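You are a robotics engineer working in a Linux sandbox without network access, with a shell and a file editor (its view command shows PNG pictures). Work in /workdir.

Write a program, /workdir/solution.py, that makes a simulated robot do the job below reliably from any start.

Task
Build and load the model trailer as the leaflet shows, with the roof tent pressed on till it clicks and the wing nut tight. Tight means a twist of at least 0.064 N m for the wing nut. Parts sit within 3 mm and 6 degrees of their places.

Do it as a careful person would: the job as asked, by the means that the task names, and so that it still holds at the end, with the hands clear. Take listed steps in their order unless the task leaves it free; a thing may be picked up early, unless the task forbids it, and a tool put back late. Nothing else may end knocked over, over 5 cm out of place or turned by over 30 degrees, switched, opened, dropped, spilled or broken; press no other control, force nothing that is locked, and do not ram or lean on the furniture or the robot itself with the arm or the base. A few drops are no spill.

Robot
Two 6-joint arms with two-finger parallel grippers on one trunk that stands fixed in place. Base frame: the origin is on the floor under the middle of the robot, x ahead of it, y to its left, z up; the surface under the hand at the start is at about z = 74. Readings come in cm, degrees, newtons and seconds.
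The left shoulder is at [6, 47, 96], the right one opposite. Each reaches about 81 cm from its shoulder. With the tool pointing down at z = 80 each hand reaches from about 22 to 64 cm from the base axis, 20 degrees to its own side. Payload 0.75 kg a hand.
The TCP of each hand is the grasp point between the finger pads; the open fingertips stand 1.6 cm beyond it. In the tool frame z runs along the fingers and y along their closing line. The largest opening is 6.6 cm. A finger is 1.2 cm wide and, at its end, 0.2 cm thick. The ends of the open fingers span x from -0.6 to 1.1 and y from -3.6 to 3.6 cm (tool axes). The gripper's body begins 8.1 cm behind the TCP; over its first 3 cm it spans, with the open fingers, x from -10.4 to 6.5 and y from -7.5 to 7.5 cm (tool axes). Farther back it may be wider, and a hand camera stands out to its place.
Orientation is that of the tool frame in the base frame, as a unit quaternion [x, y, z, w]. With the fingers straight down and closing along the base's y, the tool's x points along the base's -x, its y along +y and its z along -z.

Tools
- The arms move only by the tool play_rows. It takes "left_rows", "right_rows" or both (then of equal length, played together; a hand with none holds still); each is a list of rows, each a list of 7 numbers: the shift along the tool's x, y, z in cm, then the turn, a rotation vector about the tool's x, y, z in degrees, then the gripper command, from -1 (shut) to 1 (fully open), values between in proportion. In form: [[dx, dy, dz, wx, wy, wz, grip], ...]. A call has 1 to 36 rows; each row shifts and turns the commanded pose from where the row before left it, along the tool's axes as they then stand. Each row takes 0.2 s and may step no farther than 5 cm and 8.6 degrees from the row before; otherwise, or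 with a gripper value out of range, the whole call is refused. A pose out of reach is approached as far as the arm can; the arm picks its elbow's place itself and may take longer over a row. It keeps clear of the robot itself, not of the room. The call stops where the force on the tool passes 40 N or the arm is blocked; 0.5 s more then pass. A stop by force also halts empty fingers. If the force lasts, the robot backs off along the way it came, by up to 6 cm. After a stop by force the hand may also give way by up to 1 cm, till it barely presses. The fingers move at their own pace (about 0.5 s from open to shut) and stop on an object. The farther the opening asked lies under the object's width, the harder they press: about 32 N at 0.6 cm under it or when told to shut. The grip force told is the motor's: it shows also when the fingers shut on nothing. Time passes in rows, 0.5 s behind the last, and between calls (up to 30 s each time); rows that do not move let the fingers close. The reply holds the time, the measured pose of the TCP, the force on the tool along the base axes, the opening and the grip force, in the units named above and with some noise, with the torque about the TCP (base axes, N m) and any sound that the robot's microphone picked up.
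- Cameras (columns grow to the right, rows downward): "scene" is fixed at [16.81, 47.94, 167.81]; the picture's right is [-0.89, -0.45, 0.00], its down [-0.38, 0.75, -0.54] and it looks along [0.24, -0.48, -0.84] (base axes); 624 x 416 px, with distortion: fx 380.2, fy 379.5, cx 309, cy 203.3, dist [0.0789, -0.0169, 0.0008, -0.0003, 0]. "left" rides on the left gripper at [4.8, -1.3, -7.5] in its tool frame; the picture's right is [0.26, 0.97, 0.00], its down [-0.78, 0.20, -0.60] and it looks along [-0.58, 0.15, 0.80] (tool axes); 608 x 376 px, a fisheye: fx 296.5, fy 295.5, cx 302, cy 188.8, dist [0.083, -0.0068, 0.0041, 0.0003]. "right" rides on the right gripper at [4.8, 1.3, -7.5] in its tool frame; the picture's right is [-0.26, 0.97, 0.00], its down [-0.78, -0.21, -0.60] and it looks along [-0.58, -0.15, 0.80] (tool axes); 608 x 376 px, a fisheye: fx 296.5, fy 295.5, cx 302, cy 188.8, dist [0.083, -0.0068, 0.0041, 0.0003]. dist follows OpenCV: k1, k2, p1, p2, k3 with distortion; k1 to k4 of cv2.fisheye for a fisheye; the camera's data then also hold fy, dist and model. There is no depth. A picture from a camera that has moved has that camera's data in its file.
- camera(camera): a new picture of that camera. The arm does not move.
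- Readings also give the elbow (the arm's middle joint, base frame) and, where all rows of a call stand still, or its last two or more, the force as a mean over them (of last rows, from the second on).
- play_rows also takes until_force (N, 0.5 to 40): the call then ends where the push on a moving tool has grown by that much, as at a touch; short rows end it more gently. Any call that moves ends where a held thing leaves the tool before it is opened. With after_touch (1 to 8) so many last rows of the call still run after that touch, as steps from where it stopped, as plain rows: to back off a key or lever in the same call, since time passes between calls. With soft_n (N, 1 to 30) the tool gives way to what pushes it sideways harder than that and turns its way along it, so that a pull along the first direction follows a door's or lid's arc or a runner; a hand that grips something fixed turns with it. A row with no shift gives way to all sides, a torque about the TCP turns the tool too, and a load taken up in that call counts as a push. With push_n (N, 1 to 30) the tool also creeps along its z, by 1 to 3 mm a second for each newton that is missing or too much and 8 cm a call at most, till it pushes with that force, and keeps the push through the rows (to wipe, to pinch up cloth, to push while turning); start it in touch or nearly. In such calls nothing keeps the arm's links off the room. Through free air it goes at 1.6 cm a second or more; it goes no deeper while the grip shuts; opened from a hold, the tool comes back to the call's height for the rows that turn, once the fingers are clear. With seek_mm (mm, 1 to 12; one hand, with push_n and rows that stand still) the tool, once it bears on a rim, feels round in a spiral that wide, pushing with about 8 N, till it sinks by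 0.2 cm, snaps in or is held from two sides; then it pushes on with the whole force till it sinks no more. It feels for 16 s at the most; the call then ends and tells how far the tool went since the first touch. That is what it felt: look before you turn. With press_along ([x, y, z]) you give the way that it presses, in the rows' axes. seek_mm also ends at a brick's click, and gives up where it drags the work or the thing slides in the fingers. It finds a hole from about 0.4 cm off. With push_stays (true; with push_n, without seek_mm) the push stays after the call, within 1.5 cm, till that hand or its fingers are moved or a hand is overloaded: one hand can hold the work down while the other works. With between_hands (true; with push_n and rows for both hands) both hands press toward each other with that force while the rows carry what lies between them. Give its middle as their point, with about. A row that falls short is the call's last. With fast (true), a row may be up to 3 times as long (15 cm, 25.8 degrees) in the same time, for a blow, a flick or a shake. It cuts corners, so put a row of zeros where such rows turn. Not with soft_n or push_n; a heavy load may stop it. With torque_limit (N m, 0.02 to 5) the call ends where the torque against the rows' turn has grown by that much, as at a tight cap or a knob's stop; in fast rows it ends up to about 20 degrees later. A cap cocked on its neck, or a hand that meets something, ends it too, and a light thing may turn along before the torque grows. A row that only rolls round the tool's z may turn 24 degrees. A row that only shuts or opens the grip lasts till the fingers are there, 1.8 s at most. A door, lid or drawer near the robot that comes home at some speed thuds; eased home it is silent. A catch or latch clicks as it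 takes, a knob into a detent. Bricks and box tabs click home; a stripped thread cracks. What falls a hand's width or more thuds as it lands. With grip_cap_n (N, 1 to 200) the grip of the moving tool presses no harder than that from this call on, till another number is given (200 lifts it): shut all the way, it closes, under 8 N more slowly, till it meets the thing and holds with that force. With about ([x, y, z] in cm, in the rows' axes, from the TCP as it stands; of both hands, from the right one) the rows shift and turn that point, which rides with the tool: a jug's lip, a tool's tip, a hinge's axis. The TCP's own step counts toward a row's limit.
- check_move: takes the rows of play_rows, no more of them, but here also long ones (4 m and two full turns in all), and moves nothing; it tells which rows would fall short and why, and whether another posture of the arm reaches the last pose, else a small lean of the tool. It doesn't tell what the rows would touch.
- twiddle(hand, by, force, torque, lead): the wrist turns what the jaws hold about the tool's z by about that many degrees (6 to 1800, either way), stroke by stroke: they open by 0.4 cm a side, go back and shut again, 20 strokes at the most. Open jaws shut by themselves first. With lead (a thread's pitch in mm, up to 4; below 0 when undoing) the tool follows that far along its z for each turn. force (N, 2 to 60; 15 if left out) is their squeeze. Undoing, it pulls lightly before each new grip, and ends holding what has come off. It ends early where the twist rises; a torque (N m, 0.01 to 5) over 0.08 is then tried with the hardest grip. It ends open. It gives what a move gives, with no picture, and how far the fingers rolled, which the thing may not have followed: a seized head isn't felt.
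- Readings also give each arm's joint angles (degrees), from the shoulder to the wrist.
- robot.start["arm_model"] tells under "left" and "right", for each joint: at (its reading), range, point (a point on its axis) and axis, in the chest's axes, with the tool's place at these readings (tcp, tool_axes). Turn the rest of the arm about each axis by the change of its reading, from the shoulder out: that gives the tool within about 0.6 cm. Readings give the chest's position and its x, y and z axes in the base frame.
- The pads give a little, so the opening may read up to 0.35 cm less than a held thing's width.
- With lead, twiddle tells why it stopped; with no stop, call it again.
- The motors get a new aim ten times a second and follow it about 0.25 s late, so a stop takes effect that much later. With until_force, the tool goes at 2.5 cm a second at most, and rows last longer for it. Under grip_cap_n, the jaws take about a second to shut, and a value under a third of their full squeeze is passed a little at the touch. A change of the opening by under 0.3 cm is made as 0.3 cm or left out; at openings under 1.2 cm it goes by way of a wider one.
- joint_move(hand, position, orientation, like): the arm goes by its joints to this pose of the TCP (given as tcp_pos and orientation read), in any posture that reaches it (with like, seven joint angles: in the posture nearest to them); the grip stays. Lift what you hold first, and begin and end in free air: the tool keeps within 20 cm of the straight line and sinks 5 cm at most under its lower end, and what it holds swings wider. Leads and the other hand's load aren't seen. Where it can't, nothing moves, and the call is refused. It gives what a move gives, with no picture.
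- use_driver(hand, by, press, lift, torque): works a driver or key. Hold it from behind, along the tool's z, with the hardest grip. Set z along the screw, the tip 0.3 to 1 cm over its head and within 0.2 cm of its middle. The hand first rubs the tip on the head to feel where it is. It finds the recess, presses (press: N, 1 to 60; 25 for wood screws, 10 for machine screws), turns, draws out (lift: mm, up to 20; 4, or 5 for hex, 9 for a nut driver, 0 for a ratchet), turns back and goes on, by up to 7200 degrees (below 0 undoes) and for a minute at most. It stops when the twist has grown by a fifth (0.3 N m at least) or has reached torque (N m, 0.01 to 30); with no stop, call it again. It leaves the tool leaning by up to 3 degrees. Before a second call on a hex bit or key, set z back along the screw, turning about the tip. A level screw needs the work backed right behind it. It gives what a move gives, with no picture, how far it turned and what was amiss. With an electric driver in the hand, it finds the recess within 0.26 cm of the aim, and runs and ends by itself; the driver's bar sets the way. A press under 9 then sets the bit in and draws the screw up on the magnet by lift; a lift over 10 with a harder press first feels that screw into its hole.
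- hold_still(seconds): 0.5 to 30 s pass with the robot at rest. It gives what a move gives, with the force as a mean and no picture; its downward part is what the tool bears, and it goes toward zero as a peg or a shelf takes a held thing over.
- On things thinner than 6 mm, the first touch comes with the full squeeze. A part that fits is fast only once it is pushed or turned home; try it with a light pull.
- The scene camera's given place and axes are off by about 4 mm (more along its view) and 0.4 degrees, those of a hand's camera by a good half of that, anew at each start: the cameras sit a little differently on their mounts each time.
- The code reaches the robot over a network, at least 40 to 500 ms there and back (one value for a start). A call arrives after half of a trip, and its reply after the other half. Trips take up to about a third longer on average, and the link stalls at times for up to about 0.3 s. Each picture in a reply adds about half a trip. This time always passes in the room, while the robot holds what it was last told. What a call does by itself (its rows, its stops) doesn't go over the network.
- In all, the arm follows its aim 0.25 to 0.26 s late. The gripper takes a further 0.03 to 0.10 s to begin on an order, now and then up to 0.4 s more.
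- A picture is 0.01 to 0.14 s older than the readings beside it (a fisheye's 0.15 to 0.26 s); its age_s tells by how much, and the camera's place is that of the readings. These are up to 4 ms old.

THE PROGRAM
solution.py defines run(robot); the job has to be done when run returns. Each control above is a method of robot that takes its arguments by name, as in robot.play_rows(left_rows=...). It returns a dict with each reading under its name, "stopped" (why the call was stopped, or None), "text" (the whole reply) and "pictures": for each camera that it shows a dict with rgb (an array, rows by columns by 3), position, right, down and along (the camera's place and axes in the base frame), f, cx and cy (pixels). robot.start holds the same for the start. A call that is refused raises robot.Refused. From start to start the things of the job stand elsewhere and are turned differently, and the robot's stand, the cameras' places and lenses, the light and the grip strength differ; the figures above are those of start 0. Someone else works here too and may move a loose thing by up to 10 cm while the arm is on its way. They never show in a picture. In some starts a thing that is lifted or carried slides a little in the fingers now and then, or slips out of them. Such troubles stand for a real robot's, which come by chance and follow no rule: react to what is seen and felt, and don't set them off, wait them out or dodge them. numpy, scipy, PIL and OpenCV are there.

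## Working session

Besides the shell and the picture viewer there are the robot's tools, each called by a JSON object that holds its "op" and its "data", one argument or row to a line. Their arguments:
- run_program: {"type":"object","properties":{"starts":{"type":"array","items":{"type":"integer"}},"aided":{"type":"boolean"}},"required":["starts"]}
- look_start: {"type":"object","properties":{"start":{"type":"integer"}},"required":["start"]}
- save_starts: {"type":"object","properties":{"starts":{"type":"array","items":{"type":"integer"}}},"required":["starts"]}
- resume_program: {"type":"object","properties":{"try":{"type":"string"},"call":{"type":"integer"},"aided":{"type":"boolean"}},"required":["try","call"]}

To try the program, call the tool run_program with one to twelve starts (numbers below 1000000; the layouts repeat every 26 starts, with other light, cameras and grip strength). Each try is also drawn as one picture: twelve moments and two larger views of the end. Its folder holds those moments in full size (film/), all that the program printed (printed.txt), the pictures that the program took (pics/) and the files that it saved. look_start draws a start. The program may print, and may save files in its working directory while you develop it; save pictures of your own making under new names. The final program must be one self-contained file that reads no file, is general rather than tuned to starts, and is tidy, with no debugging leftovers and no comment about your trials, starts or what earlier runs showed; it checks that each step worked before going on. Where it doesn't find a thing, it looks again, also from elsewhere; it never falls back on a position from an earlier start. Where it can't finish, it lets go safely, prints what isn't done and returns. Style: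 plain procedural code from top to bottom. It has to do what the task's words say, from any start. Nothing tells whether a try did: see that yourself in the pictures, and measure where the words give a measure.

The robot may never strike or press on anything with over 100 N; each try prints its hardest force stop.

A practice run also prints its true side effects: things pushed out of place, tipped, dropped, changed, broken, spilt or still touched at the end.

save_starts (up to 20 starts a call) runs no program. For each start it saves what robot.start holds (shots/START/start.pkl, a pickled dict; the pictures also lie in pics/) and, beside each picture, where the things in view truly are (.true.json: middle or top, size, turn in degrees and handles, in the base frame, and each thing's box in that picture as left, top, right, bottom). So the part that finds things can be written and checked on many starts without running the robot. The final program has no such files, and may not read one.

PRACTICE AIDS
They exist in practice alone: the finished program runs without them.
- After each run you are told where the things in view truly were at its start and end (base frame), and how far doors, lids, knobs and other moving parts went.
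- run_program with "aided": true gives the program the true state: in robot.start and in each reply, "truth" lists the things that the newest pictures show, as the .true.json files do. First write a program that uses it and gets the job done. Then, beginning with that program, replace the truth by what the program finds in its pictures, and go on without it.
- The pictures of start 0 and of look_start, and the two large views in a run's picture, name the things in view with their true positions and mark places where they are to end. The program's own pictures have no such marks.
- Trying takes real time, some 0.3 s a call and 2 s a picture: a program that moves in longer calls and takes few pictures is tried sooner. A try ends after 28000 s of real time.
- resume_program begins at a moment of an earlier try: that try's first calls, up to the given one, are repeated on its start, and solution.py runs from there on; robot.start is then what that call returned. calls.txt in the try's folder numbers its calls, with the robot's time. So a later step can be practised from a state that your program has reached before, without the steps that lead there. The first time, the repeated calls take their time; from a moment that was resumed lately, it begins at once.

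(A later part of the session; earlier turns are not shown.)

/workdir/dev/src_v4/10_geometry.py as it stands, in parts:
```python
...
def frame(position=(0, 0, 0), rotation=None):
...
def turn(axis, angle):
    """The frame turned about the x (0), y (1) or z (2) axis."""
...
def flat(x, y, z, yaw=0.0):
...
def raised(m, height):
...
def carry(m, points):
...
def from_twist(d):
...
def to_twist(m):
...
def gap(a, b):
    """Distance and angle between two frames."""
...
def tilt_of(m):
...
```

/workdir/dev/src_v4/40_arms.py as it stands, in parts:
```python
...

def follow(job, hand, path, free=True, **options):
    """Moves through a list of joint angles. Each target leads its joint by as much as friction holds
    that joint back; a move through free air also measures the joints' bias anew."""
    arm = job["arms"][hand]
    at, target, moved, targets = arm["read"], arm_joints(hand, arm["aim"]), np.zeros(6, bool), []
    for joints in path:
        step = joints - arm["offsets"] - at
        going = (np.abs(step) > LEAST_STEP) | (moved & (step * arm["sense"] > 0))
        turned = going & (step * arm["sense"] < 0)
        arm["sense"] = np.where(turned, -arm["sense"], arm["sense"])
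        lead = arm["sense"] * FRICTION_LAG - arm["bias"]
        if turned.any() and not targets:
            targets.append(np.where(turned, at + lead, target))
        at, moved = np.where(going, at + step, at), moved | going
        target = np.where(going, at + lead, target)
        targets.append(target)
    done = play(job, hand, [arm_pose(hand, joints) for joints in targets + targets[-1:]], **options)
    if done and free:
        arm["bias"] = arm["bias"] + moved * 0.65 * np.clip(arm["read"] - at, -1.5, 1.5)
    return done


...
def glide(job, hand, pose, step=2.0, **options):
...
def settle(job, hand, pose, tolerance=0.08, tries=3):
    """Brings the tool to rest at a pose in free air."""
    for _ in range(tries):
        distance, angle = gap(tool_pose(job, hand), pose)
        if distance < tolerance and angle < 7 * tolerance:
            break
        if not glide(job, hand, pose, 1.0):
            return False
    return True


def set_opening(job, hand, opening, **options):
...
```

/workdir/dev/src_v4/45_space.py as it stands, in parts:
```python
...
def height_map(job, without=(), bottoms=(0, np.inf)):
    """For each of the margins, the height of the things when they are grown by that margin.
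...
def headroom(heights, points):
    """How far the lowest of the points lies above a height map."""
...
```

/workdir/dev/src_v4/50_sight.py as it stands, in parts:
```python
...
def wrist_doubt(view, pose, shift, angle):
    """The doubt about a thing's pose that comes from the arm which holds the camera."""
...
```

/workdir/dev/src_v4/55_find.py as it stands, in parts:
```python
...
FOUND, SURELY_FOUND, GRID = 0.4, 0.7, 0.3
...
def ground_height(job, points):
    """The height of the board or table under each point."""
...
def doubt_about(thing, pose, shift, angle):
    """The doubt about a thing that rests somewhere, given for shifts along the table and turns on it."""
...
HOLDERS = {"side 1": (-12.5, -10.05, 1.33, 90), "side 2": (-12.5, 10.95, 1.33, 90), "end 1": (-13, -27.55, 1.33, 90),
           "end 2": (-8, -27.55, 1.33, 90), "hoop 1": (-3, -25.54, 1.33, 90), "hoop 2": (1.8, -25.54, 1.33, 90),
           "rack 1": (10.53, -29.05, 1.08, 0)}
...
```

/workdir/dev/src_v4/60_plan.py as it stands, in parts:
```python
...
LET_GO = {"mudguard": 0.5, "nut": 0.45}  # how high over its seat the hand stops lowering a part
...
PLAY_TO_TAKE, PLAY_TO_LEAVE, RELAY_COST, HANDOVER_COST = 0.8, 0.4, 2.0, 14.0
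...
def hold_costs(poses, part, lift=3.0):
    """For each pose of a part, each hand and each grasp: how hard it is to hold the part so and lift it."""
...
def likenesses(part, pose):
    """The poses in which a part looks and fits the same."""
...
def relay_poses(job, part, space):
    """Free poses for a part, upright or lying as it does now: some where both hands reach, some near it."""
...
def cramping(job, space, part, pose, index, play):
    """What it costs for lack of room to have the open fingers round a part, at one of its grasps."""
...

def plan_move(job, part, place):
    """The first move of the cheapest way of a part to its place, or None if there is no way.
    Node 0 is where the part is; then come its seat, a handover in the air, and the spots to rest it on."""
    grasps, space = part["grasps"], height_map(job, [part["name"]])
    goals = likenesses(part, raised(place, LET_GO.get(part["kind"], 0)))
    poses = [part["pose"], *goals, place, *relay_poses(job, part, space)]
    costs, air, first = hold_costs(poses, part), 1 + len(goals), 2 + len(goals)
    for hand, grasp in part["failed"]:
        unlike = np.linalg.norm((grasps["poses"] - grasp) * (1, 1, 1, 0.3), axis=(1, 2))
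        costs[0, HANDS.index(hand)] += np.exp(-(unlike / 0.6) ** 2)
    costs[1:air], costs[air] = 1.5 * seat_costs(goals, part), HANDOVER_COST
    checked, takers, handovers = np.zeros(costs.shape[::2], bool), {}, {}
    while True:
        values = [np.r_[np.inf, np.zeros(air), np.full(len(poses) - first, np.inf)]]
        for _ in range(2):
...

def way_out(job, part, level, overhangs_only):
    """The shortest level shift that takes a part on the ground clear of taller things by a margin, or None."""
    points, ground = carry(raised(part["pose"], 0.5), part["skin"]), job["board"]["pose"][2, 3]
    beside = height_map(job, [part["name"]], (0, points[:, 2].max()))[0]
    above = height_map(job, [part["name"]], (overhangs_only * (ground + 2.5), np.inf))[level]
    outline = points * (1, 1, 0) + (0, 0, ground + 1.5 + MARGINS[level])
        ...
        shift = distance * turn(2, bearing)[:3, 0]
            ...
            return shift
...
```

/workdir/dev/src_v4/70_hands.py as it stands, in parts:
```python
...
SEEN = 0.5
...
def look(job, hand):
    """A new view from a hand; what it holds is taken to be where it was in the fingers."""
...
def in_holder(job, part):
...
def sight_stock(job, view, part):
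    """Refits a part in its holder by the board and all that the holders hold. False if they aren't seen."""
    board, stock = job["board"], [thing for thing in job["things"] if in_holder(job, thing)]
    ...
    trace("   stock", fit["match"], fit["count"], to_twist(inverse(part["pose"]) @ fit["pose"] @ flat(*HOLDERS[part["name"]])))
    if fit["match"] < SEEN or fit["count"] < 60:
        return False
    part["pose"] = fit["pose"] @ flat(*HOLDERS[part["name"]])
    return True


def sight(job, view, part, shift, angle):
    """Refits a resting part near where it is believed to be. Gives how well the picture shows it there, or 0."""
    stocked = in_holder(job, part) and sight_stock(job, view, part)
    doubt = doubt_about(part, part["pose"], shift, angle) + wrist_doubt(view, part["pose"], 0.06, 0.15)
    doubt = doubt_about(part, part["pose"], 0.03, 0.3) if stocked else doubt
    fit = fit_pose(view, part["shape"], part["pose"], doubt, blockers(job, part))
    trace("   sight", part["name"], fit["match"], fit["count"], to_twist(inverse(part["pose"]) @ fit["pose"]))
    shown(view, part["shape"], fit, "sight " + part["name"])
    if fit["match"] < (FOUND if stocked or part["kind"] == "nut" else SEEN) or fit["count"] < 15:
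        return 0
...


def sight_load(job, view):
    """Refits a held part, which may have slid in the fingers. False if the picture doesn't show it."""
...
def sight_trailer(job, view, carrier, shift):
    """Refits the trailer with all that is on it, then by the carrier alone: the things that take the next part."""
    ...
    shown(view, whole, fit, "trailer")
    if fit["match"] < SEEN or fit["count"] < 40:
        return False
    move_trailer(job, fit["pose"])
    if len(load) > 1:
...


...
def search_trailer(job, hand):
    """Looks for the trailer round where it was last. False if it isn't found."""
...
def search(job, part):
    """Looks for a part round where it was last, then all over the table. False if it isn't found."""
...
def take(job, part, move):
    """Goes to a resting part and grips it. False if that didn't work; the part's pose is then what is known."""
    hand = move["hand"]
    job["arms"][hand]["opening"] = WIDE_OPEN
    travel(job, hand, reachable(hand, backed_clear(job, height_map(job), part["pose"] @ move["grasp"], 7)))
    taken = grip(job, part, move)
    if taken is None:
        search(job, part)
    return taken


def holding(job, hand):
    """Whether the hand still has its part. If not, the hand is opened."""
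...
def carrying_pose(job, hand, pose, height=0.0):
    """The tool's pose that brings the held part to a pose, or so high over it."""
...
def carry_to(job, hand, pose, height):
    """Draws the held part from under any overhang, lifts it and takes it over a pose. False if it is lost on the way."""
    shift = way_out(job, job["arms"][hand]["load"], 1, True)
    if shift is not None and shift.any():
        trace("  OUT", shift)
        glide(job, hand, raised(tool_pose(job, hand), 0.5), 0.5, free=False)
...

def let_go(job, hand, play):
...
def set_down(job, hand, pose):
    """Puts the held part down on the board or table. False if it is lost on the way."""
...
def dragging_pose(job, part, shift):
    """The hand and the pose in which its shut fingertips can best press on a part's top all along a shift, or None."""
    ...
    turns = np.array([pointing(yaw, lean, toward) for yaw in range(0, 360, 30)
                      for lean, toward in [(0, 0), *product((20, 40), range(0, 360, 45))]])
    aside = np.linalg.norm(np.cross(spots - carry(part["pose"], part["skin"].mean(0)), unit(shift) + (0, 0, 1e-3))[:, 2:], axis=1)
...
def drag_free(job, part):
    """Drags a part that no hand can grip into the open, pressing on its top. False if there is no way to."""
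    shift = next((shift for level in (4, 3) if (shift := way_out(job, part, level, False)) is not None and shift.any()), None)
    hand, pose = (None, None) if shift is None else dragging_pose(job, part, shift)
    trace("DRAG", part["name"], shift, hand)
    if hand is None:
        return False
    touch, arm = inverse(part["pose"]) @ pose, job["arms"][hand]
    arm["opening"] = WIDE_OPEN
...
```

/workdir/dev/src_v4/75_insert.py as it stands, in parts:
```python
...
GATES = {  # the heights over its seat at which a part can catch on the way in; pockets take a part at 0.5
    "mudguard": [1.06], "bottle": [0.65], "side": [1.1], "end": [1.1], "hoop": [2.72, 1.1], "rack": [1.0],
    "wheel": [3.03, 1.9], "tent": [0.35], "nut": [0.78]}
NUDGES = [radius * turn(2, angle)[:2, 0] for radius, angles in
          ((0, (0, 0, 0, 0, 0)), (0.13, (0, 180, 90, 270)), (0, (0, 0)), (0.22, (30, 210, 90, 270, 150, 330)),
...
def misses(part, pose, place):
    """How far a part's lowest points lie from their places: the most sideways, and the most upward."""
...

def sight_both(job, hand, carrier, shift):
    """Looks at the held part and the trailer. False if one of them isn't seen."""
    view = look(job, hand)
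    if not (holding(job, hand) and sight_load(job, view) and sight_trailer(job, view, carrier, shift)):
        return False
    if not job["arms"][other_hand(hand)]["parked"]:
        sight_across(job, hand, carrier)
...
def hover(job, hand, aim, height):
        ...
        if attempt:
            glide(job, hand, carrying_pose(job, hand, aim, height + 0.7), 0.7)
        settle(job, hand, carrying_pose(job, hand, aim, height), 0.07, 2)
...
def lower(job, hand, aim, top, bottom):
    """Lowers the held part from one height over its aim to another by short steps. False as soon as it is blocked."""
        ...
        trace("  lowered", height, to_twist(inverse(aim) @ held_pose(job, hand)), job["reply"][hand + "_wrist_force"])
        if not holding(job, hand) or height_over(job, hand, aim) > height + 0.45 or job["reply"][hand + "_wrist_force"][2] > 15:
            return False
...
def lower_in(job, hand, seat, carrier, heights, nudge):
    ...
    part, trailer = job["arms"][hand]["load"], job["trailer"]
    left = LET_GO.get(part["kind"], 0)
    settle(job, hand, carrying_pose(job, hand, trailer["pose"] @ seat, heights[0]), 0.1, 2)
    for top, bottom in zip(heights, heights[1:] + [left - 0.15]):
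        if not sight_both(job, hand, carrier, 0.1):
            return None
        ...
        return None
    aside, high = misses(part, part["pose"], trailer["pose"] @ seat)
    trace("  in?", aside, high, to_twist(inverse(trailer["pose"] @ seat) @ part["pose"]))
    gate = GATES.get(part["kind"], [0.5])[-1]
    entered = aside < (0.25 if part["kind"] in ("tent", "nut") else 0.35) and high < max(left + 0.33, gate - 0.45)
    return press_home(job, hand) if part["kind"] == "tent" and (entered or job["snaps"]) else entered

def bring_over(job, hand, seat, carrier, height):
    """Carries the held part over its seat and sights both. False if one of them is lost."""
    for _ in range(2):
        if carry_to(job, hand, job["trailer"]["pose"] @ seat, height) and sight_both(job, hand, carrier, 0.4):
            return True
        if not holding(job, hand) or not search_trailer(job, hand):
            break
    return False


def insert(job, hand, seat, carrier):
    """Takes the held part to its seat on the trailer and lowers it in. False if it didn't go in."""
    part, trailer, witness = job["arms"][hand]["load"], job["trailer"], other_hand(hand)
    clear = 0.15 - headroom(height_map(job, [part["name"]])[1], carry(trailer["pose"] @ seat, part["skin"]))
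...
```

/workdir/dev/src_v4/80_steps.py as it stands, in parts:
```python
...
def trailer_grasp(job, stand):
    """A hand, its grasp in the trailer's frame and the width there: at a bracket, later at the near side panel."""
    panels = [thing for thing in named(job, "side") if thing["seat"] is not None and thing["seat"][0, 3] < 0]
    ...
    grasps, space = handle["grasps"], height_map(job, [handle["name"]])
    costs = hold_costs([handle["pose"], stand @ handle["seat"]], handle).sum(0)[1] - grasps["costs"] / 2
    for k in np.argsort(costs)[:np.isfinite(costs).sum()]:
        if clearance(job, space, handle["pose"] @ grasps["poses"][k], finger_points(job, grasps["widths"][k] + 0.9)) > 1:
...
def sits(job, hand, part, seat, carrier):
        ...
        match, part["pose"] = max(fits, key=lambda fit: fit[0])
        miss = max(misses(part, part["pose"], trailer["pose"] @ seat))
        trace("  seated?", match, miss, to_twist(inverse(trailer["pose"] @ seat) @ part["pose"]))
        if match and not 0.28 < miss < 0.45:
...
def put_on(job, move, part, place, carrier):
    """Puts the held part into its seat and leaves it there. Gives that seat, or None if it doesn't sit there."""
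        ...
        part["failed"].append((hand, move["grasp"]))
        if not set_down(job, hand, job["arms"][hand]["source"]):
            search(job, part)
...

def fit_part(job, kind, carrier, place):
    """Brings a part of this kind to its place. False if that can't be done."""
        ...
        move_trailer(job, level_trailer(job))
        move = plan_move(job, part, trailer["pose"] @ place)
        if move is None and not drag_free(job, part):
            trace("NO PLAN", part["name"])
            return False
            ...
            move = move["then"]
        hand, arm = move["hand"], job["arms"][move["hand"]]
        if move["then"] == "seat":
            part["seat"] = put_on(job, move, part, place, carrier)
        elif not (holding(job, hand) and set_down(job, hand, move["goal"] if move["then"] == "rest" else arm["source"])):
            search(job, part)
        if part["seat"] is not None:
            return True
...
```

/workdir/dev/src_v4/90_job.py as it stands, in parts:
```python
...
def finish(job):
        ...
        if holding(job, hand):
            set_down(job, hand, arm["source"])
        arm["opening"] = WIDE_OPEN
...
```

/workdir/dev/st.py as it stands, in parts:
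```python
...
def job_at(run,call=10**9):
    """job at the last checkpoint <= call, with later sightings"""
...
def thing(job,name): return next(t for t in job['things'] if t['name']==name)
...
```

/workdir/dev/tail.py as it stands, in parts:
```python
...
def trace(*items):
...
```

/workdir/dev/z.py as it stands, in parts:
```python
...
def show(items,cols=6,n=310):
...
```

```bash
cd /workdir; cat > /tmp/ed1.py <<'EOF'
import re
def sub(path, old, new, count=1):
    s = open(path).read()
    assert s.count(old) >= 1, (path, old)
    assert count != 1 or s.count(old) == 1, (path, old, s.count(old))
    open(path, 'w').write(s.replace(old, new))
EOF
cat > /tmp/e.py <<'EOF'
exec(open('/tmp/ed1.py').read())
H, I, S, A, P = ('src/' + n for n in ('70_hands.py', '75_insert.py', '80_steps.py', '40_arms.py', '60_plan.py'))
# A
sub(H, '''    if fit["match"] < SEEN or fit["count"] < 40:
        return False
    move_trailer''', '''    if fit["match"] < FOUND or fit["count"] < 40:
        return False
    move_trailer''')
sub(I, '''def sight_both(job, hand, carrier, shift):
    """Looks at the held part and the trailer. False if one of them isn't seen."""
    view = look(job, hand)
    if not (holding(job, hand) and sight_load(job, view) and sight_trailer(job, view, carrier, shift)):
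        return False
    if not''', '''def sight_both(job, hand, carrier):
    """Looks again at the held part and the trailer under it. False if the part isn't seen."""
    view = look(job, hand)
    if not (holding(job, hand) and sight_load(job, view)):
        return False
    sight_trailer(job, view, carrier, 0.1)
    if not''')
sub(I, 'sight_both(job, hand, carrier, 0.1)', 'sight_both(job, hand, carrier)', 2)
sub(I, '''    """Carries the held part over its seat and sights both. False if one of them is lost."""
    for _ in range(2):
        if carry_to(job, hand, job["trailer"]["pose"] @ seat, height) and sight_both(job, hand, carrier, 0.4):
            return True
        if not holding(job, hand) or not search_trailer(job, hand):
            break
    return False
''', '''    """Carries the held part over its seat and sights both. False if one of them is lost."""
    for _ in range(2):
        if not carry_to(job, hand, job["trailer"]["pose"] @ seat, height):
            break
        view = look(job, hand)
        sight_load(job, view)
        if sight_trailer(job, view, carrier, 0.4):
            return True
        if not search_trailer(job, hand):
            break
    return False
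''')
# B
sub(I, '''NUDGES = [''', '''SLACK = {"side": 0.6, "end": 0.6, "hoop": 0.6, "rack": 0.5, "wheel": 0.9, "tent": 0.25, "nut": 0.25}  # else 0.35
ENTERED = {  # the heights over its seat under which a part is past its last gate; 0.33 in a pocket
    "mudguard": 0.83, "bottle": 0.42, "side": 0.65, "end": 0.65, "hoop": 0.65, "rack": 0.55, "wheel": 1.45, "nut": 0.78}
NUDGES = [''')
sub(I, '''    gate = GATES.get(part["kind"], [0.5])[-1]
    entered = aside < (0.25 if part["kind"] in ("tent", "nut") else 0.35) and high < max(left + 0.33, gate - 0.45)
''', '''    entered = aside < SLACK.get(part["kind"], 0.35) and high < ENTERED.get(part["kind"], 0.33)
''')
sub(I, '''    left = LET_GO.get(part["kind"], 0)
    settle(job, hand, carrying_pose(job, hand, trailer["pose"] @ seat, heights[0]), 0.1, 2)
    for top, bottom in zip(heights, heights[1:] + [left - 0.15]):
''', '''    settle(job, hand, carrying_pose(job, hand, trailer["pose"] @ seat, heights[0]), 0.1, 2)
    for top, bottom in zip(heights, heights[1:] + [LET_GO.get(part["kind"], 0) - 0.15]):
''')
sub(S, '''        miss = max(misses(part, part["pose"], trailer["pose"] @ seat))
''', '''        aside, high = misses(part, part["pose"], trailer["pose"] @ seat)
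        miss = max(aside * min(1, 0.35 / SLACK.get(part["kind"], 0.35)), high)
''')
# C
sub(I, 'carrying_pose(job, hand, aim, height + 0.7), 0.7)', 'carrying_pose(job, hand, aim, height + 0.5), 0.7)')
sub(A, '''def follow(job''', '''def bearing_on(job, hand, force=6):
    """Whether the hand presses down on something, by more than its joints' friction would show."""
    return job["reply"][hand + "_wrist_force"][2] > force


def follow(job''')
sub(A, 'if done and free:', 'if done and free and not bearing_on(job, hand):')
sub(A, '''        if not glide(job, hand, pose, 1.0):
            return False
    return True''', '''        if not glide(job, hand, pose, 1.0):
            return False
        if bearing_on(job, hand):
            break
    return True''')
sub(I, 'or job["reply"][hand + "_wrist_force"][2] > 15:', 'or bearing_on(job, hand, 15):')
# D
sub(S, '''    costs = hold_costs([handle["pose"], stand @ handle["seat"]], handle).sum(0)[1] - grasps["costs"] / 2
''', '''    poses = [handle["pose"], stand @ handle["seat"]]
    ways = np.linalg.norm(np.subtract(*(carry(pose, grasps["poses"][:, :3, 3]) for pose in poses)), axis=1)
    costs = hold_costs(poses, handle).sum(0)[1] - grasps["costs"] / 2 - ways
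''')
sub(S, '''    """A hand, its grasp in the trailer's frame and the width there: at a bracket, later at the near side panel."""''',
 '''    """A hand, its grasp in the trailer's frame and the width there: at a bracket, or later on the near side
    panel, at the point that has farthest to go."""''')
EOF
python3 /tmp/e.py && python3 build.py; python3 - <<'EOF'
import glob,re
import numpy as np
# distribution of fz after free moves
exec(open('/workdir/dev/lib.py').read().split('\ndef ')[0]) if False else None
EOF
grep -n "BOARD_THICK\s*[,=]" src/*.py | head -3; sed -n 140,383p src/55_find.py
```

```text
2629 lines
src/25_models.py:6:TABLE_HEIGHT, BOARD_THICK, BOARD_HALF, DECK_HEIGHT = 74.0, 0.85, (16.5, 41.0), 6.24
src/25_models.py:41:    solids, marks, wide, high = [slab(*BOARD_HALF, -BOARD_THICK, 0)], [], 0.8, 1.25
src/45_space.py:34:    heights = np.full(MAP_SIZE, job["board"]["pose"][2, 3] - BOARD_THICK, np.float32)

def table_grid(job):
    """Points over the board and the table round it, about as high as the middles of loose parts."""
    x, y = np.meshgrid(np.arange(-22.5, 34, GRID), np.arange(-54, 54, GRID), indexing="ij")
    return np.stack([x, y, np.full(x.shape, 0.4)], -1)


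def grid_edges(view, grid, pixels):
    """How strong an edge shows at each cell's pixel. On the board's rim only edges that cross it count."""
    gx, gy = view["gx"] / view["floor"], view["gy"] / view["floor"]
    tensor = np.dstack([(gx * gx).sum(2), 2 * (gx * gy).sum(2), (gy * gy).sum(2)])
    tensor = cv2.blur(tensor / np.maximum(40, tensor[..., :1] + tensor[..., 2:]), (3, 3))
    xx, xy, yy = cv2.remap(tensor, pixels, None, cv2.INTER_LINEAR).transpose(2, 0, 1)
    edges, beyond = xx + yy, np.abs(grid[..., :2]) - BOARD_HALF
    for axis in (0, 1):
        x, y = unit(np.gradient(pixels, axis=axis)).transpose(2, 0, 1)
        on_rim = (np.abs(beyond[..., 1 - axis]) < 0.8) & (beyond[..., axis] < 0.8)
        edges = np.where(on_rim, xx * x * x + xy * x * y + yy * y * y, edges)
    return np.clip(1.1 * edges - 0.1, 0, 1).astype(np.float32)


def from_above(job, view):
    """A view's colours and edges on the table's grid, and how well it shows each cell."""
    if "above" not in view:
        grid, back = table_grid(job), inverse(view["camera"])
        free = np.ones(view["gx"].shape[:2], np.uint8)
        for shape, pose, _ in view["hand"]:
            for solid in shape["solids"]:
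                local = carry(back @ pose, (solid[:, None] + solid[::2]).reshape(-1, 3) / 2)
                cv2.fillConvexPoly(free, cv2.convexHull(to_pixels(view["lens"], local).astype(np.int32)), 0)
        local = carry(back @ job["board"]["pose"], grid)
        pixels, ranges = to_pixels(view["lens"], local).astype(np.float32), np.linalg.norm(local, axis=2)
        steep = (view["camera"][2, 3] - job["board"]["pose"][2, 3]) / ranges
        free = cv2.remap(cv2.erode(free, np.ones((9, 9), np.uint8)), pixels, None, cv2.INTER_NEAREST)
        view["above"] = (cv2.remap(colours_of(view), pixels, None, cv2.INTER_LINEAR), grid_edges(view, grid, pixels),
                         (free * (local[..., 2] > 1) * steep**3 * 30 / np.maximum(ranges, 20)).astype(np.float32))
    return view["above"]


def spot_scores(job, thing, views):
    """For each cell of the grid, how much the views show of the thing's colour with edges that nothing known explains."""
    grid, back = table_grid(job), inverse(job["board"]["pose"])
    solids = [carry(back @ pose, solid) for shape, pose, _ in blockers(job, thing) for solid in shape["solids"]]
    total, weight = 0, 0.3
    for view in views:
        colours, edges, share = from_above(job, view)
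        eye, free = carry(back, view["camera"][:3, 3]), np.ones(share.shape, np.uint8)
        for solid in solids[1:]:
            cast = eye + (solid - eye) * (eye[2] - grid[0, 0, 2]) / np.maximum(eye[2] - solid[:, 2:], 2)
            cv2.fillConvexPoly(free, cv2.convexHull(((cast - grid[0, 0])[:, 1::-1] / GRID).astype(np.int32)), 0)
        free = cv2.erode(free, np.ones((5, 5), np.uint8)) * (share > 0)
        evidence = suits(colours, thing["kind"]) * np.minimum(1, 4 * cv2.blur(edges * free, (7, 7)))
        total, weight = total + share * free * evidence, weight + share * free
    size = np.ptp(thing["skin"], axis=0).max()
    scores = cv2.GaussianBlur((total / weight).astype(np.float32), (0, 0), min(1.4, 0.25 * size) / GRID)
    length = int(3 * size / GRID)
    return scores - np.maximum(cv2.blur(scores, (length, 1)), cv2.blur(scores, (1, length)))


def likely_spots(job, thing, views):
    """The best spots for a thing. The nut, being much like wood in colour, gets more of them."""
    scores, grid, spots = spot_scores(job, thing, views), carry(job["board"]["pose"], table_grid(job)), []
    least, count = max(0.015, 0.15 * scores.max()), 12 if thing["kind"] == "nut" else 3
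    while len(spots) < count and scores.max() > least:
        spots.append(grid[np.unravel_index(scores.argmax(), scores.shape)])
        scores[np.linalg.norm(grid - spots[-1], axis=2) < 3] = 0
    return spots


def agree(job, thing, pose, doubt, views):
    """Fits a pose to several views in turn. Gives a score of how well they bear it out, and the pose."""
    hits, edges, tints, others = 0, 6, [0.5], blockers(job, thing)
    for view in views:
        slack = wrist_doubt(view, pose, 0.1, 0.25)
        fit = fit_pose(view, thing["shape"], pose, doubt + slack, others)
        if fit["count"] == 0:
            continue
        hits, edges = hits + fit["count"] / (1 + 0.015 * fit["strayed"] ** 2), edges + fit["count"] / fit["match"]
        at = surface_pixels(view, thing, fit["pose"], others).astype(int)
        tints += list(suits(colours_of(view)[at[:, 1], at[:, 0]], thing["kind"]))
        info = np.linalg.inv(np.linalg.inv(fit["info"] / 4 + 1e-4 * np.eye(6)) + slack)
        doubt = np.linalg.inv(np.linalg.inv(doubt) + info)
        pose = pose @ from_twist(doubt @ info @ to_twist(inverse(pose) @ fit["pose"]))
        if hits < 0.4 * (edges - 6):
            break
    return hits / edges * min(1, 0.6 + np.mean(tints)), pose


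def best_views(job, thing, point, views, count):
    """The views that show the space round a point best."""
    cloud = point + 1.5 * unit(np.random.default_rng(0).normal(size=(30, 3))) * (1, 1, 0.2)
    scores = []
    for view in views:
        local = carry(inverse(view["camera"]), cloud)
        shown = in_picture(view, to_pixels(view["lens"], local), 8) & (local[:, 2] > 1)
        shown &= ~hidden(cloud, view["camera"][:3, 3], view["hand"] + blockers(job, thing))
        distance = np.linalg.norm(local[0])
        scores.append(shown.mean() ** 2 * 30 / max(18, distance) * (view["camera"][2, 3] - point[2]) / distance)
    return [views[k] for k in np.argsort(scores)[::-1][:count] if scores[k] > 0.2]


def doubt_about(thing, pose, shift, angle):
    """The doubt about a thing that rests somewhere, given for shifts along the table and turns on it."""
    middle = frame(carry(pose, thing["skin"].mean(0)))
    return spinless(thing, seen_from(pose, middle, spread(shift, shift, 0.6 * shift, 0.7 * angle, 0.7 * angle, angle)))


def spinless(thing, doubt):
    """The doubt, less any turn of a round thing about its own axis."""
    keep = np.diag([1, 1, 1, 1, 1, 0.01 if thing["kind"] in ROUND else 1])
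    return keep @ doubt @ keep


def locate(job, thing, views, spots):
    """Searches the views for a loose thing at some spots. Gives a score and its pose, or None for that."""
    best, others, radius = (FOUND, None), blockers(job, thing), 0.6 + 0.35 * np.ptp(thing["skin"], axis=0).max()
    for rests, count in (([np.eye(4)], len(spots)), (OTHER_RESTS[thing["kind"]], 4)):
        for spot in spots[:count]:
            near = best_views(job, thing, spot, views, 3)
            guesses = [guess for rest in rests for guess in rest_guesses(job, thing, spot[:2], rest)]
            for _, pose in rough_poses(near[0], thing, guesses, radius, 3, others) if near else ():
                pose = rested(job, thing, pose)
                score, pose = agree(job, thing, pose, doubt_about(thing, pose, 0.35, 7), near)
                score -= 0.2 * max(0, abs(rested(job, thing, pose)[2, 3] - pose[2, 3]) - 0.3) + 0.04 * (1 - pose[2, 2])
                trace("   try", thing["name"], pose[2, :3], len(near), score, to_twist(inverse(job["board"]["pose"]) @ pose))
                best = max(best, (score, pose), key=lambda entry: entry[0])
                if score < 0.3:
                    break
            if best[0] > SURELY_FOUND:
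                return best
    return best


def unexplained(job, view, thing):
    """The view, with the edges of the known things left out of account."""
    counted = np.ones_like(view["counted"])
    for known in [known for known in job["things"] if known["pose"] is not None and known is not thing]:
        shape, seen = known["shape"], inverse(view["camera"]) @ known["pose"]
        index = visible_edges(view, shape, known["pose"], blockers(job, thing, known), -20)
        ends = shape["points"][index, None] + shape["steps"][index, None] * [[-0.5], [0.5]]
        cv2.polylines(counted, np.round(to_pixels(view["lens"], carry(seen, ends))).astype(np.int32), False, 0, 3)
    return {**{key: view[key] for key in view if key != "maps"}, "counted": counted}


def comb(job, thing, views, point):
    """Searches all round a point for a thing that has fallen, also on top of others. Gives a score and its pose."""
    floors = [height_map(job, [thing["name"]], (0, job["board"]["pose"][2, 3] + top))[0] for top in (2, np.inf)]
    views, others, found = [unexplained(job, view, thing) for view in views], blockers(job, thing), []
    for x, y, heights in product(range(-10, 11, 4), range(-10, 11, 4), floors):
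        spot = point + (x, y, 0)
        spot[2] -= headroom(heights, spot[None])
        if heights is floors[1] and headroom(floors[0], spot[None]) < 1:
            continue
        guesses = [laid_on(heights, thing, guess) for rest in (np.eye(4), *OTHER_RESTS[thing["kind"]])
                   for guess in rest_guesses(job, thing, spot[:2], rest)]
        for view in best_views(job, thing, spot, views, 1):
            found += [(*entry, heights) for entry in rough_poses(view, thing, guesses, 2.3, 2, others)]
    found = [(0, *entry[1:]) for entry in sorted(found, key=lambda entry: -entry[0])]
    for count, shift, angle in ((16, 0.5, 6), (6, 0.3, 4), (3, 0.2, 3), (2, 0.2, 3)):
        for _, pose, heights in sorted(found, key=lambda entry: -entry[0])[:count]:
            near, pose = best_views(job, thing, carry(pose, thing["skin"].mean(0)), views, 3), tipped(heights, thing, pose)
            score, pose = agree(job, thing, pose, doubt_about(thing, pose, shift, angle), near)
            afloat = min(gap(pose, other)[0] for other in (laid_on(heights, thing, pose), rested(job, thing, pose)))
            trace("   comb", thing["name"], count, len(near), score, afloat, to_twist(pose))
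            found.append((score - 0.2 * max(0, afloat - 0.3), pose, heights))
    return max([(FOUND, None), *(entry[:2] for entry in found)], key=lambda entry: entry[0])


SURVEY = (  # hand, what to look at, a point on it, distance, and the tool's yaw, lean and bearing of lean
    ("right", "trailer", (0, 0, 0), 25, 0, 0, 0), ("right", "trailer", (0, -2, 0), 21, -60, 30, 0),
    ("right", "board", (-12, -30, 0), 27, -90, 30, 90), ("right", "trailer", (0, -2, 0), 21, 90, 20, 90),
    ("right", "board", (6, -38, 0), 28, 90, 30, -90), ("right", "board", (-8, -42, 0), 27, 120, 30, -60),
    ("right", "trailer", (0, 0, 0), 21, 160, 25, 0),
    ("left", "trailer", (0, 11, 0), 27, -50, 15, -50), ("left", "trailer", (0, 13, 0), 21, -130, 35, -30),
    ("left", "board", (-12, 40, 0), 27, -120, 30, 60), ("left", "board", (-12, 30, 0), 30, -90, 30, 90),
    ("left", "board", (6, 44, 0), 27, -90, 15, 90), ("left", "board", (-12, 22, 0), 30, 0, 15, 180),
    ("left", "trailer", (0, 14, 0), 21, 40, 30, -70), ("left", "board", (0, 22, 0), 30, 90, 30, -90),
    ("left", "board", (18, 38, 0), 27, 130, 30, -50), ("left", "board", (16, 26, 0), 27, 130, 30, -30))
HOLDERS = {"side 1": (-12.5, -10.05, 1.33, 90), "side 2": (-12.5, 10.95, 1.33, 90), "end 1": (-13, -27.55, 1.33, 90),
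           "end 2": (-8, -27.55, 1.33, 90), "hoop 1": (-3, -25.54, 1.33, 90), "hoop 2": (1.8, -25.54, 1.33, 90),
           "rack 1": (10.53, -29.05, 1.08, 0)}
SEARCH_ORDER = ("tank", "chest", "can", "bottle", "mudguard", "wheel", "cooler", "tent", "side", "end", "hoop", "rack", "nut")


def sightings_in(job, view, shapes, known, slack):
    """Sightings of the trailer and the board: known ones are fitted near their poses, others searched for."""
    out = []
    for name, shape in shapes.items():
        pose = job[name]["pose"]
        others = [(shapes[other], job[other]["pose"], 0.1) for other in known if other != name]
        if name in known:
            doubt = wrist_doubt(view, pose, slack, 2.3 * slack) + spread(slack, slack, 0.05, 0.1, 0.1, slack)
            fit = fit_pose(view, shape, pose, doubt, others)
        else:
            fit = find_large(view, shape, pose, 5, others) if known or name == "trailer" else None
        trace("  sighting", name, *((fit["match"], fit["count"], fit["strayed"], to_twist(inverse(pose) @ fit["pose"])) if fit else ()))
        if fit and fit["match"] > 0.5 and fit["count"] > 60:
            out.append(sighting(view, name, fit))
    return out


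def survey(job):
    """Looks over the table with both hands and calibrates the arms by it. Gives the views, or None."""
    board, trailer = job["board"], job["trailer"]
    board["pose"] = find_board(job["robot"].start["pictures"]["scene"], TABLE_HEIGHT + BOARD_THICK)
    trailer["pose"] = raised(board["pose"], DECK_HEIGHT)
    stock = [(thing["shape"], flat(*HOLDERS[thing["name"]])) for thing in job["things"] if thing["name"] in HOLDERS]
    shapes = {"trailer": trailer["shape"], "board": joined([(board["shape"], np.eye(4)), *stock])}
    views, sightings = [], []
    for hand, name, point, distance, *bearing in SURVEY:
        pose = look_pose(job, hand, carry(job[name]["pose"], point), distance, *bearing, lowest=TABLE_HEIGHT + 16)
        if pose is None or not travel(job, hand, pose):
            continue
        views.append(take_view(job, hand))
        count = sum(view["by"] == hand and seen == "trailer" for view, seen, _, _ in sightings)
        known = {seen for _, seen, _, _ in sightings} if count else set()
        sightings += sightings_in(job, views[-1], shapes, known, 0.7 / max(1, count))
        calibrate(job, sightings)
        trace("survey", hand, [name for other, name, _, _ in sightings if other is views[-1]], job["arms"][hand]["offsets"], to_twist(board["pose"]), to_twist(inverse(board["pose"]) @ trailer["pose"]))
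    if len({(view["by"], seen) for view, seen, _, _ in sightings}) < 4:
        return None
    sightings = [found for view in views for found in sightings_in(job, aim_view(job, view), shapes, shapes, 0.12)]
    calibrate(job, sightings)
    trace("calibrated", len(sightings), *(arm["offsets"] for arm in job["arms"].values()), to_twist(board["pose"]), to_twist(inverse(board["pose"]) @ trailer["pose"]))
    return [aim_view(job, view) for view in views]


def find_parts(job, views):
    """Checks that the holders hold their parts, and searches the views for all other parts."""
    held = [thing for thing in job["things"] if thing["name"] in HOLDERS]
    for part in held:
        part["pose"] = job["board"]["pose"] @ flat(*HOLDERS[part["name"]])
    for part in held:
        near = best_views(job, part, carry(part["pose"], part["skin"].mean(0)), views, 3)
        poses = [part["pose"] @ turn(2, yaw) for yaw in (0, 180)[:1 + (part["kind"] == "rack")]]
        fits = [agree(job, part, pose, doubt_about(part, pose, 0.15, 1.2), near) for pose in poses]
        score, pose = max(fits, key=lambda fit: fit[0])
        trace("holder", part["name"], score, to_twist(inverse(poses[0]) @ pose))
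        part["pose"] = pose if score > FOUND else None
    for kind in SEARCH_ORDER:
        for part in job["things"]:
            if part["kind"] == kind and part["pose"] is None:
                score, part["pose"] = locate(job, part, views, likely_spots(job, part, views))
                trace("found", part["name"], score, part["pose"] is not None and to_twist(part["pose"]))
```

```bash
cd /workdir; cat > /tmp/e.py <<'EOF'
exec(open('/tmp/ed1.py').read())
H, I, S, A, P, J = ('src/' + n for n in ('70_hands.py', '75_insert.py', '80_steps.py', '40_arms.py', '60_plan.py', '90_job.py'))
# E
sub(H, '''    """Refits a part in its holder by the board and all that the holders hold. False if they aren't seen."""''',
       '''    """A part's pose in its holder, as the board and all that the holders hold show it; None if they aren't seen."""''')
sub(H, '''    if fit["match"] < SEEN or fit["count"] < 60:
        return False
    part["pose"] = fit["pose"] @ flat(*HOLDERS[part["name"]])
    return True
''', '''    return fit["pose"] @ flat(*HOLDERS[part["name"]]) if fit["match"] > SEEN and fit["count"] > 60 else None
''')
sub(H, '''    stocked = in_holder(job, part) and sight_stock(job, view, part)
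    doubt = doubt_about(part, part["pose"], shift, angle) + wrist_doubt(view, part["pose"], 0.06, 0.15)
    doubt = doubt_about(part, part["pose"], 0.03, 0.3) if stocked else doubt
''', '''    stocked = sight_stock(job, view, part) if in_holder(job, part) else None
    doubt = doubt_about(part, part["pose"], shift, angle) + wrist_doubt(view, part["pose"], 0.06, 0.15)
    if stocked is not None:
        part["pose"], doubt = stocked, doubt_about(part, stocked, 0.03, 0.3)
''')
sub(H, '(FOUND if stocked or part["kind"] == "nut" else SEEN)', '(SEEN if stocked is None and part["kind"] != "nut" else FOUND)')
s = open(I).read() + '''

def put_back(job, hand):
    """Returns the held part to where it was taken from. False if it is lost on the way."""
    part, source = job["arms"][hand]["load"], job["arms"][hand]["source"]
    if not in_holder(job, {**part, "pose": source}):
        return set_down(job, hand, source)
    for nudge in NUDGES[3:] if carry_to(job, hand, source, 2.0) else ():
        settle(job, hand, carrying_pose(job, hand, source, 1.7), 0.1, 2)
        view = look(job, hand)
        sight_load(job, view)
        holder = sight_stock(job, view, part)
        if lower(job, hand, (source if holder is None else holder) @ frame((*nudge, 0)), 1.4, -0.15) or not holding(job, hand):
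            break
    if not holding(job, hand):
        return False
    let_go(job, hand, PLAY_TO_TAKE)
    return True
'''
open(I, 'w').write(s)
sub(S, '''if not set_down(job, hand, job["arms"][hand]["source"]):''', '''if not put_back(job, hand):''')
sub(J, '''set_down(job, hand, arm["source"])''', '''put_back(job, hand)''')
# F
s = open(P).read()
s = s[:s.index('def way_out(')] + '''def free_shifts(job, part):
    """The level shifts, shortest first, that a part near the ground can make without meeting anything."""
    points = carry(raised(part["pose"], 0.5), part["skin"])
    beside = height_map(job, [part["name"]], (0, points[:, 2].max()))[0]
    for distance, bearing in product(range(1, 13), range(0, 360, 20)):
        shift = distance * turn(2, bearing)[:3, 0]
        if all(headroom(beside, points + shift * k / distance) > 0 for k in np.arange(0.5, distance + 0.1, 0.5)):
            yield shift


def way_out(job, part):
    """The shortest shift that takes a part on the ground from under an overhang, or None."""
    points, ground = carry(part["pose"], part["skin"]), job["board"]["pose"][2, 3]
    above = height_map(job, [part["name"]], (ground + 2.5, np.inf))[1]
    outline = points * (1, 1, 0) + (0, 0, ground + 1.8)
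    if points[:, 2].min() > ground + 2 or headroom(above, outline) > 0:
        return None
    return next((shift for shift in free_shifts(job, part) if headroom(above, outline + shift) > 0), None)


def grip_cost(job, space, part, pose):
    """The cost of the best way to grip a part at a pose."""
    costs, best = hold_costs([pose], part)[0].min(0), np.inf
    for index in np.argsort(costs)[:60]:
        if costs[index] < best:
            best = min(best, costs[index] + cramping(job, space, part, pose, index, PLAY_TO_TAKE))
    return best


def better_spots(job, part):
    """The shifts over the board or table after which a part is easier to grip, best first."""
    space, points = height_map(job, [part["name"]]), carry(part["pose"], part["skin"])
    now, ground = grip_cost(job, space, part, part["pose"]), ground_height(job, points).min()
    options = [(grip_cost(job, space, part, frame(shift) @ part["pose"]) + 0.15 * np.linalg.norm(shift), shift)
               for shift in free_shifts(job, part)
               if round(np.linalg.norm(shift)) % 2 == 0 and ground_height(job, points + 1.2 * shift).min() >= ground]
    return [shift for cost, shift in sorted(options, key=lambda option: option[0]) if cost < now - 1]
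'''
open(P, 'w').write(s)
sub(P, '''def plan_move(job, part, place):
    """The first move of the cheapest way of a part to its place, or None if there is no way.
    Node 0 is where the part is; then come its seat, a handover in the air, and the spots to rest it on."""
    grasps, space = part["grasps"], height_map(job, [part["name"]])
    goals = likenesses(part, raised(place, LET_GO.get(part["kind"], 0)))
    poses = [part["pose"], *goals, place, *relay_poses(job, part, space)]
''', '''def plan_move(job, part, goals):
    """The first move of the cheapest way of a part to one of some poses, or None if there is no way.
    Node 0 is where the part is; then come the goals, a handover in the air, and the spots to rest it on."""
    grasps, space = part["grasps"], height_map(job, [part["name"]])
    poses = [part["pose"], *goals, np.eye(4), *relay_poses(job, part, space)]
''')
sub(H, '''    shift = way_out(job, job["arms"][hand]["load"], 1, True)
    if shift is not None and shift.any():
''', '''    shift = way_out(job, job["arms"][hand]["load"])
    if shift is not None:
''')
sub(H, 'product((20, 40), range(0, 360, 45))', 'product((20, 40, 52), range(0, 360, 45))')
sub(H, '''    shift = next((shift for level in (4, 3) if (shift := way_out(job, part, level, False)) is not None and shift.any()), None)
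    hand, pose = (None, None) if shift is None else dragging_pose(job, part, shift)
    trace("DRAG", part["name"], shift, hand)
    if hand is None:
        return False
''', '''    for shift in better_spots(job, part)[:24:3]:
        hand, pose = dragging_pose(job, part, shift)
        trace("DRAG", part["name"], shift, hand)
        if hand:
            break
    else:
        return False
''')
sub(S, '''def fit_part(job''', '''def make_way(job, part, goals):
    """Sets a loose part aside that keeps the hands from taking another. False if there is no such part."""
    for other in job["things"][2:]:
        pose = other["pose"]
        if other is part or pose is None or other["seat"] is not None or other["name"] in HOLDERS or gap(pose, part["pose"])[0] > 18:
            continue
        other["pose"] = None
        freed = plan_move(job, part, goals)
        other["pose"] = pose
        spots = relay_poses(job, other, height_map(job, [other["name"]])) if freed else []
        spots = [spot for spot in spots if gap(spot, part["pose"])[0] > 18]
        move = plan_move(job, other, spots) if spots else None
        if move and move["then"] in ("seat", "rest"):
            trace("MAKE WAY", other["name"], move["hand"], move["goal"][:3, 3])
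            if take(job, other, move) and not set_down(job, move["hand"], move["goal"]):
                search(job, other)
            return True
    return False


def fit_part(job''')
sub(S, '''        move = plan_move(job, part, trailer["pose"] @ place)
        if move is None and not drag_free(job, part):
''', '''        goals = likenesses(part, trailer["pose"] @ raised(place, LET_GO.get(kind, 0)))
        move = plan_move(job, part, goals)
        if move is None and not make_way(job, part, goals) and not drag_free(job, part):
''')
sub(S, '''        hand, arm = move["hand"], job["arms"][move["hand"]]
        if move["then"] == "seat":
            part["seat"] = put_on(job, move, part, place, carrier)
        elif not (holding(job, hand) and set_down(job, hand, move["goal"] if move["then"] == "rest" else arm["source"])):
            search(job, part)
''', '''        hand = move["hand"]
        if move["then"] == "seat":
            part["seat"] = put_on(job, move, part, place, carrier)
        elif not (holding(job, hand) and (set_down(job, hand, move["goal"]) if move["then"] == "rest" else put_back(job, hand))):
            search(job, part)
''')
EOF
python3 /tmp/e.py && python3 build.py; grep -n "NO PLAN\|DRAG" runs/024_start124/trace.txt runs/020_start40/trace.txt runs/024_start116/trace.txt | head -20; cat dev/h1.py | head -30
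```

```text
2692 lines
runs/024_start124/trace.txt:324:[190] DRAG cooler 1 [0.17 0.98 0.  ] left
runs/024_start124/trace.txt:328:[201] DRAG cooler 1 [1.53 1.29 0.  ] None
runs/024_start124/trace.txt:329:[201] NO PLAN cooler 1
runs/020_start40/trace.txt:336:[287] NO PLAN chest 1
runs/024_start116/trace.txt:651:[595] DRAG end 2 [-0.94  0.34  0.  ] right
runs/024_start116/trace.txt:655:[605] DRAG end 2 [-0.5  -0.87  0.  ] right
runs/024_start116/trace.txt:659:[615] DRAG end 2 [-0.77  0.64  0.  ] right
runs/024_start116/trace.txt:663:[625] DRAG end 2 [-0.77  0.64  0.  ] right
runs/024_start116/trace.txt:667:[635] DRAG end 2 [-0.5   0.87  0.  ] right
runs/024_start116/trace.txt:671:[645] DRAG end 2 [-0.77  0.64  0.  ] right
runs/024_start116/trace.txt:675:[655] DRAG end 2 [-0.77  0.64  0.  ] right
runs/024_start116/trace.txt:679:[665] DRAG end 2 [-0.77  0.64  0.  ] right
from st import *
import sys
def chain_of(m): return [] if not isinstance(m,dict) else [(m['hand'],float(m['width']),m['grasp'][:3,3].round(1).tolist(),m['grasp'][:3,2].round(1).tolist(),m['goal'][:3,3].round().tolist())]+chain_of(m['then'])
for ck,name,place,at,rest in ((943,'hoop 2',(0,-9.4,0,0),None,None),(796,'end 1',(0,-9.4,0,0),(45,-40),ON_SIDE),(571,'side 1',(5.6,0,0,90),(40,-15),ON_SIDE),(571,'side 1',(5.6,0,0,90),(38,10),ON_SIDE),(100,'mudguard 1',(-8,-1,-1.8,90),(46,25),ON_SIDE),(100,'mudguard 1',(-8,-1,-1.8,90),(46,25),UPSIDE_DOWN),(296,'cooler 1',(0,0,0,0),(46,25),UPSIDE_DOWN),(943,'tent 1',(0,3.7,7.8,90),(48,-40),UPSIDE_DOWN),(943,'tent 1',(0,3.7,7.8,90),(48,-40),ON_SIDE)):
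    job=job_at('023_start110',ck)
    p=thing(job,name)
    if at is None: p['pose']=from_twist(np.array([52.8,-21.07,76.1,90.49,14.36,12.55]))
    else: p['pose']=rested(job,p,flat(*at,0,80)@rest)
    t=time.time();m=plan_move(job,p,job['trailer']['pose']@flat(*place))
    print(name,'%.1f s'%(time.time()-t),*chain_of(m),sep='\n    ')
```

```bash
cd /workdir/dev; sed -i 's/plan_move(job,p,job\[.trailer.\]\[.pose.\]@flat(\*place))/plan_move(job,p,likenesses(p,job["trailer"]["pose"]@flat(*place)))/' h1.py; cat > f1.py <<'EOF'
from st import *
import lib
for run,call,name,place,at in (('024_start124',189,'cooler 1',(0,0,0,0),None),('020_start40',287,'chest 1',(0,-5.6,0,0),(40.45,-8.24,74.75,5.38,-0.39,-178.25)),('024_start116',595,'end 2',(0,9.4,0,0),None)):
    job=job_at(run,call);p=thing(job,name)
    if at: p['pose']=from_twist(np.array(at))
    for a in job['arms'].values(): a['load']=None
    print(run,name,to_twist(p['pose']))
    goals=likenesses(p,job['trailer']['pose']@flat(*place))
    t=time.time();m=plan_move(job,p,goals);print(' plan',m and (m['hand'],m['then'] if isinstance(m['then'],str) else 'hand'),'%.1f'%(time.time()-t))
    lib.take=lambda job,part,move:print('  take',part['name'],move['hand'],move['goal'][:3,3],move['then']) 
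    t=time.time();print(' make way',make_way(job,p,goals),'%.1f'%(time.time()-t))
    t=time.time();sp=better_spots(job,p);print(' spots',len(sp),[s.round(1)[:2].tolist() for s in sp[:24:3]],'%.1f'%(time.time()-t), grip_cost(job,height_map(job,[name]),p,p['pose']))
    for s in sp[:24:3]:
        t=time.time();h,pose=dragging_pose(job,p,s);print('  ',s,h,h and 180-tilt_of(pose),'%.1f'%(time.time()-t))
        if h:
            p['pose']=frame(s)@p['pose'];m=plan_move(job,p,goals);print('   then',m and (m['hand'],m['then'] if isinstance(m['then'],str) else 'hand'));break
EOF
python3 f1.py
```

```text
024_start124 cooler 1 [69.1  20.71 74.35 10.7  13.58 95.07]
  plan 7.00 [0] 0
 plan ('left', 'seat') 0.5
  plan 6.70 [0] 0
  plan 0.44 [0] 0
MAKE WAY chest 1 left [31.52 -0.08 73.88]
  take chest 1 left [31.52 -0.08 73.88] seat
 make way True 0.8
 spots 0 [] 0.5 1.8709679825458083
020_start40 chest 1 [  40.45   -8.24   74.75    5.38   -0.39 -178.25]
 plan None 0.2
 make way False 0.0
 spots 12 [[-3.1, 2.6], [-1.4, 7.9], [-2.1, 11.8], [1.4, 7.9]] 0.8 inf
   [-3.06  2.57  0.  ] right 0.0 0.1
  plan 0.31 [0] 0
   then ('right', 'seat')
024_start116 end 2 [ 37.38 -30.05  76.11   0.14   0.19  89.2 ]
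  plan 1.99 [0] 0
 plan ('right', 'seat') 0.4
  plan 1.99 [0] 0
  plan 1.16 [0] 0
MAKE WAY tent 1 right [34.85 -1.93 74.77]
  take tent 1 right [34.85 -1.93 74.77] seat
 make way True 0.7
 spots 0 [] 0.1 0.16252956036084382
```

```bash
cd /workdir; sed -n 312,330p runs/024_start124/trace.txt | cut -c1-170; echo; sed -n 640,656p runs/024_start116/trace.txt | cut -c1-170; ls runs/024_start116 | head -40
```

```text
[182]     carrier 0.73 606.57 [-0.   -0.    0.   -0.02 -0.   -0.02]
[182]    sight tank 1 0.79 103.03 [-0.1   0.02  0.04 -0.66  0.35  0.07]
[182]    sight tank 1 0.79 103.24 [-0.15 -0.01  0.01 -0.32  0.1   0.71]
[182]   seated? 0.79 0.18 [-0.15 -0.01  0.01 -0.32  0.1   0.71]
[182] CHECKPOINT 3 time 420.30 real 926.96
[182]   plan 7.00 [0] 0
[182] MOVE cooler 1 left True 5.50 lean 39.69 55.00 [0.   1.88 3.41] [ 49.37 -10.16  80.97] 420.30
[184]    sight cooler 1 0.27 21.81 [-0.01  0.29 -0.15 -3.88 -3.05 -2.01]
[190]    try cooler 1 [0.   0.05 1.  ] 3 0.86 [22.68 20.97 -0.92  2.17  2.01 88.31]
[190]    try cooler 1 [0.01 0.05 1.  ] 3 0.86 [22.69 20.98 -0.92  2.46  1.59 88.83]
[190]    try cooler 1 [-0.03 -0.08  1.  ] 3 0.44 [22.36 21.56 -1.07 -4.33  1.74 -4.  ]
[190] SEARCH cooler 1 [69.56 20.76 74.73] 0.86 [73.65 18.36 73.81  2.18  1.99 87.57]
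[190] DRAG cooler 1 [0.17 0.98 0.  ] left
[193]    sight cooler 1 0.96 110.98 [-0.11 -0.1   0.06 -3.09  0.84 -0.18]
[201]    sight cooler 1 0.86 105.93 [-1.01 -0.1  -0.03 -0.21 -0.57 -1.  ]
[201] MOVE cooler 1 none False
[201] DRAG cooler 1 [1.53 1.29 0.  ] None
[201] NO PLAN cooler 1

[595]    comb end 2 6 3 0.66 0.21 [ 38.78 -30.14  76.19  77.43  73.16  67.48]
[595]    comb end 2 6 3 0.33 0.01 [ 38.74 -30.35  75.86  -6.36   6.54 -89.66]
[595]    comb end 2 6 3 0.32 0.01 [ 38.75 -30.35  75.86  -6.12   6.31 -89.82]
[595]    comb end 2 6 3 0.34 0.01 [ 38.88 -27.54  75.85  -6.25   6.45 -91.58]
[595]    comb end 2 6 3 0.38 0.60 [ 38.83 -33.78  76.84  63.18  75.57  58.35]
[595]    comb end 2 3 3 0.64 0.10 [ 38.78 -30.14  76.28  77.23  72.84  67.85]
[595]    comb end 2 3 3 0.65 0.10 [ 38.77 -30.14  76.28  77.33  72.86  67.78]
[595]    comb end 2 3 3 0.64 0.10 [ 38.78 -30.14  76.29  77.56  72.95  67.65]
[595]    comb end 2 2 3 0.64 0.10 [ 38.78 -30.14  76.28  77.23  72.84  67.85]
[595]    comb end 2 2 3 0.65 0.10 [ 38.77 -30.14  76.28  77.33  72.86  67.78]
[595] SEARCH end 2 [ 37.38 -30.07  74.77] 0.66 [ 38.78 -30.14  76.19  77.43  73.16  67.48]
[595] DRAG end 2 [-0.94  0.34  0.  ] right
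[597]    sight end 2 0.72 106.50 [-0.07 -0.08  0.04  2.53  1.64  0.26]
[605]    sight end 2 0.62 89.41 [-0.35  0.12  0.46  1.56 -1.01 -1.23]
[605] MOVE end 2 none False
[605] DRAG end 2 [-0.5  -0.87  0.  ] right
[607]    sight end 2 0.75 134.05 [ 0.03 -0.01  0.43  8.04 -1.53 -1.39]
calls.txt
ck_103.pkl
ck_138.pkl
ck_200.pkl
ck_271.pkl
ck_318.pkl
ck_349.pkl
ck_36.pkl
ck_398.pkl
ck_435.pkl
ck_472.pkl
ck_505.pkl
film
film.png
fits.pkl
log.pkl
pics
printed.txt
solution.py
trace.txt
```

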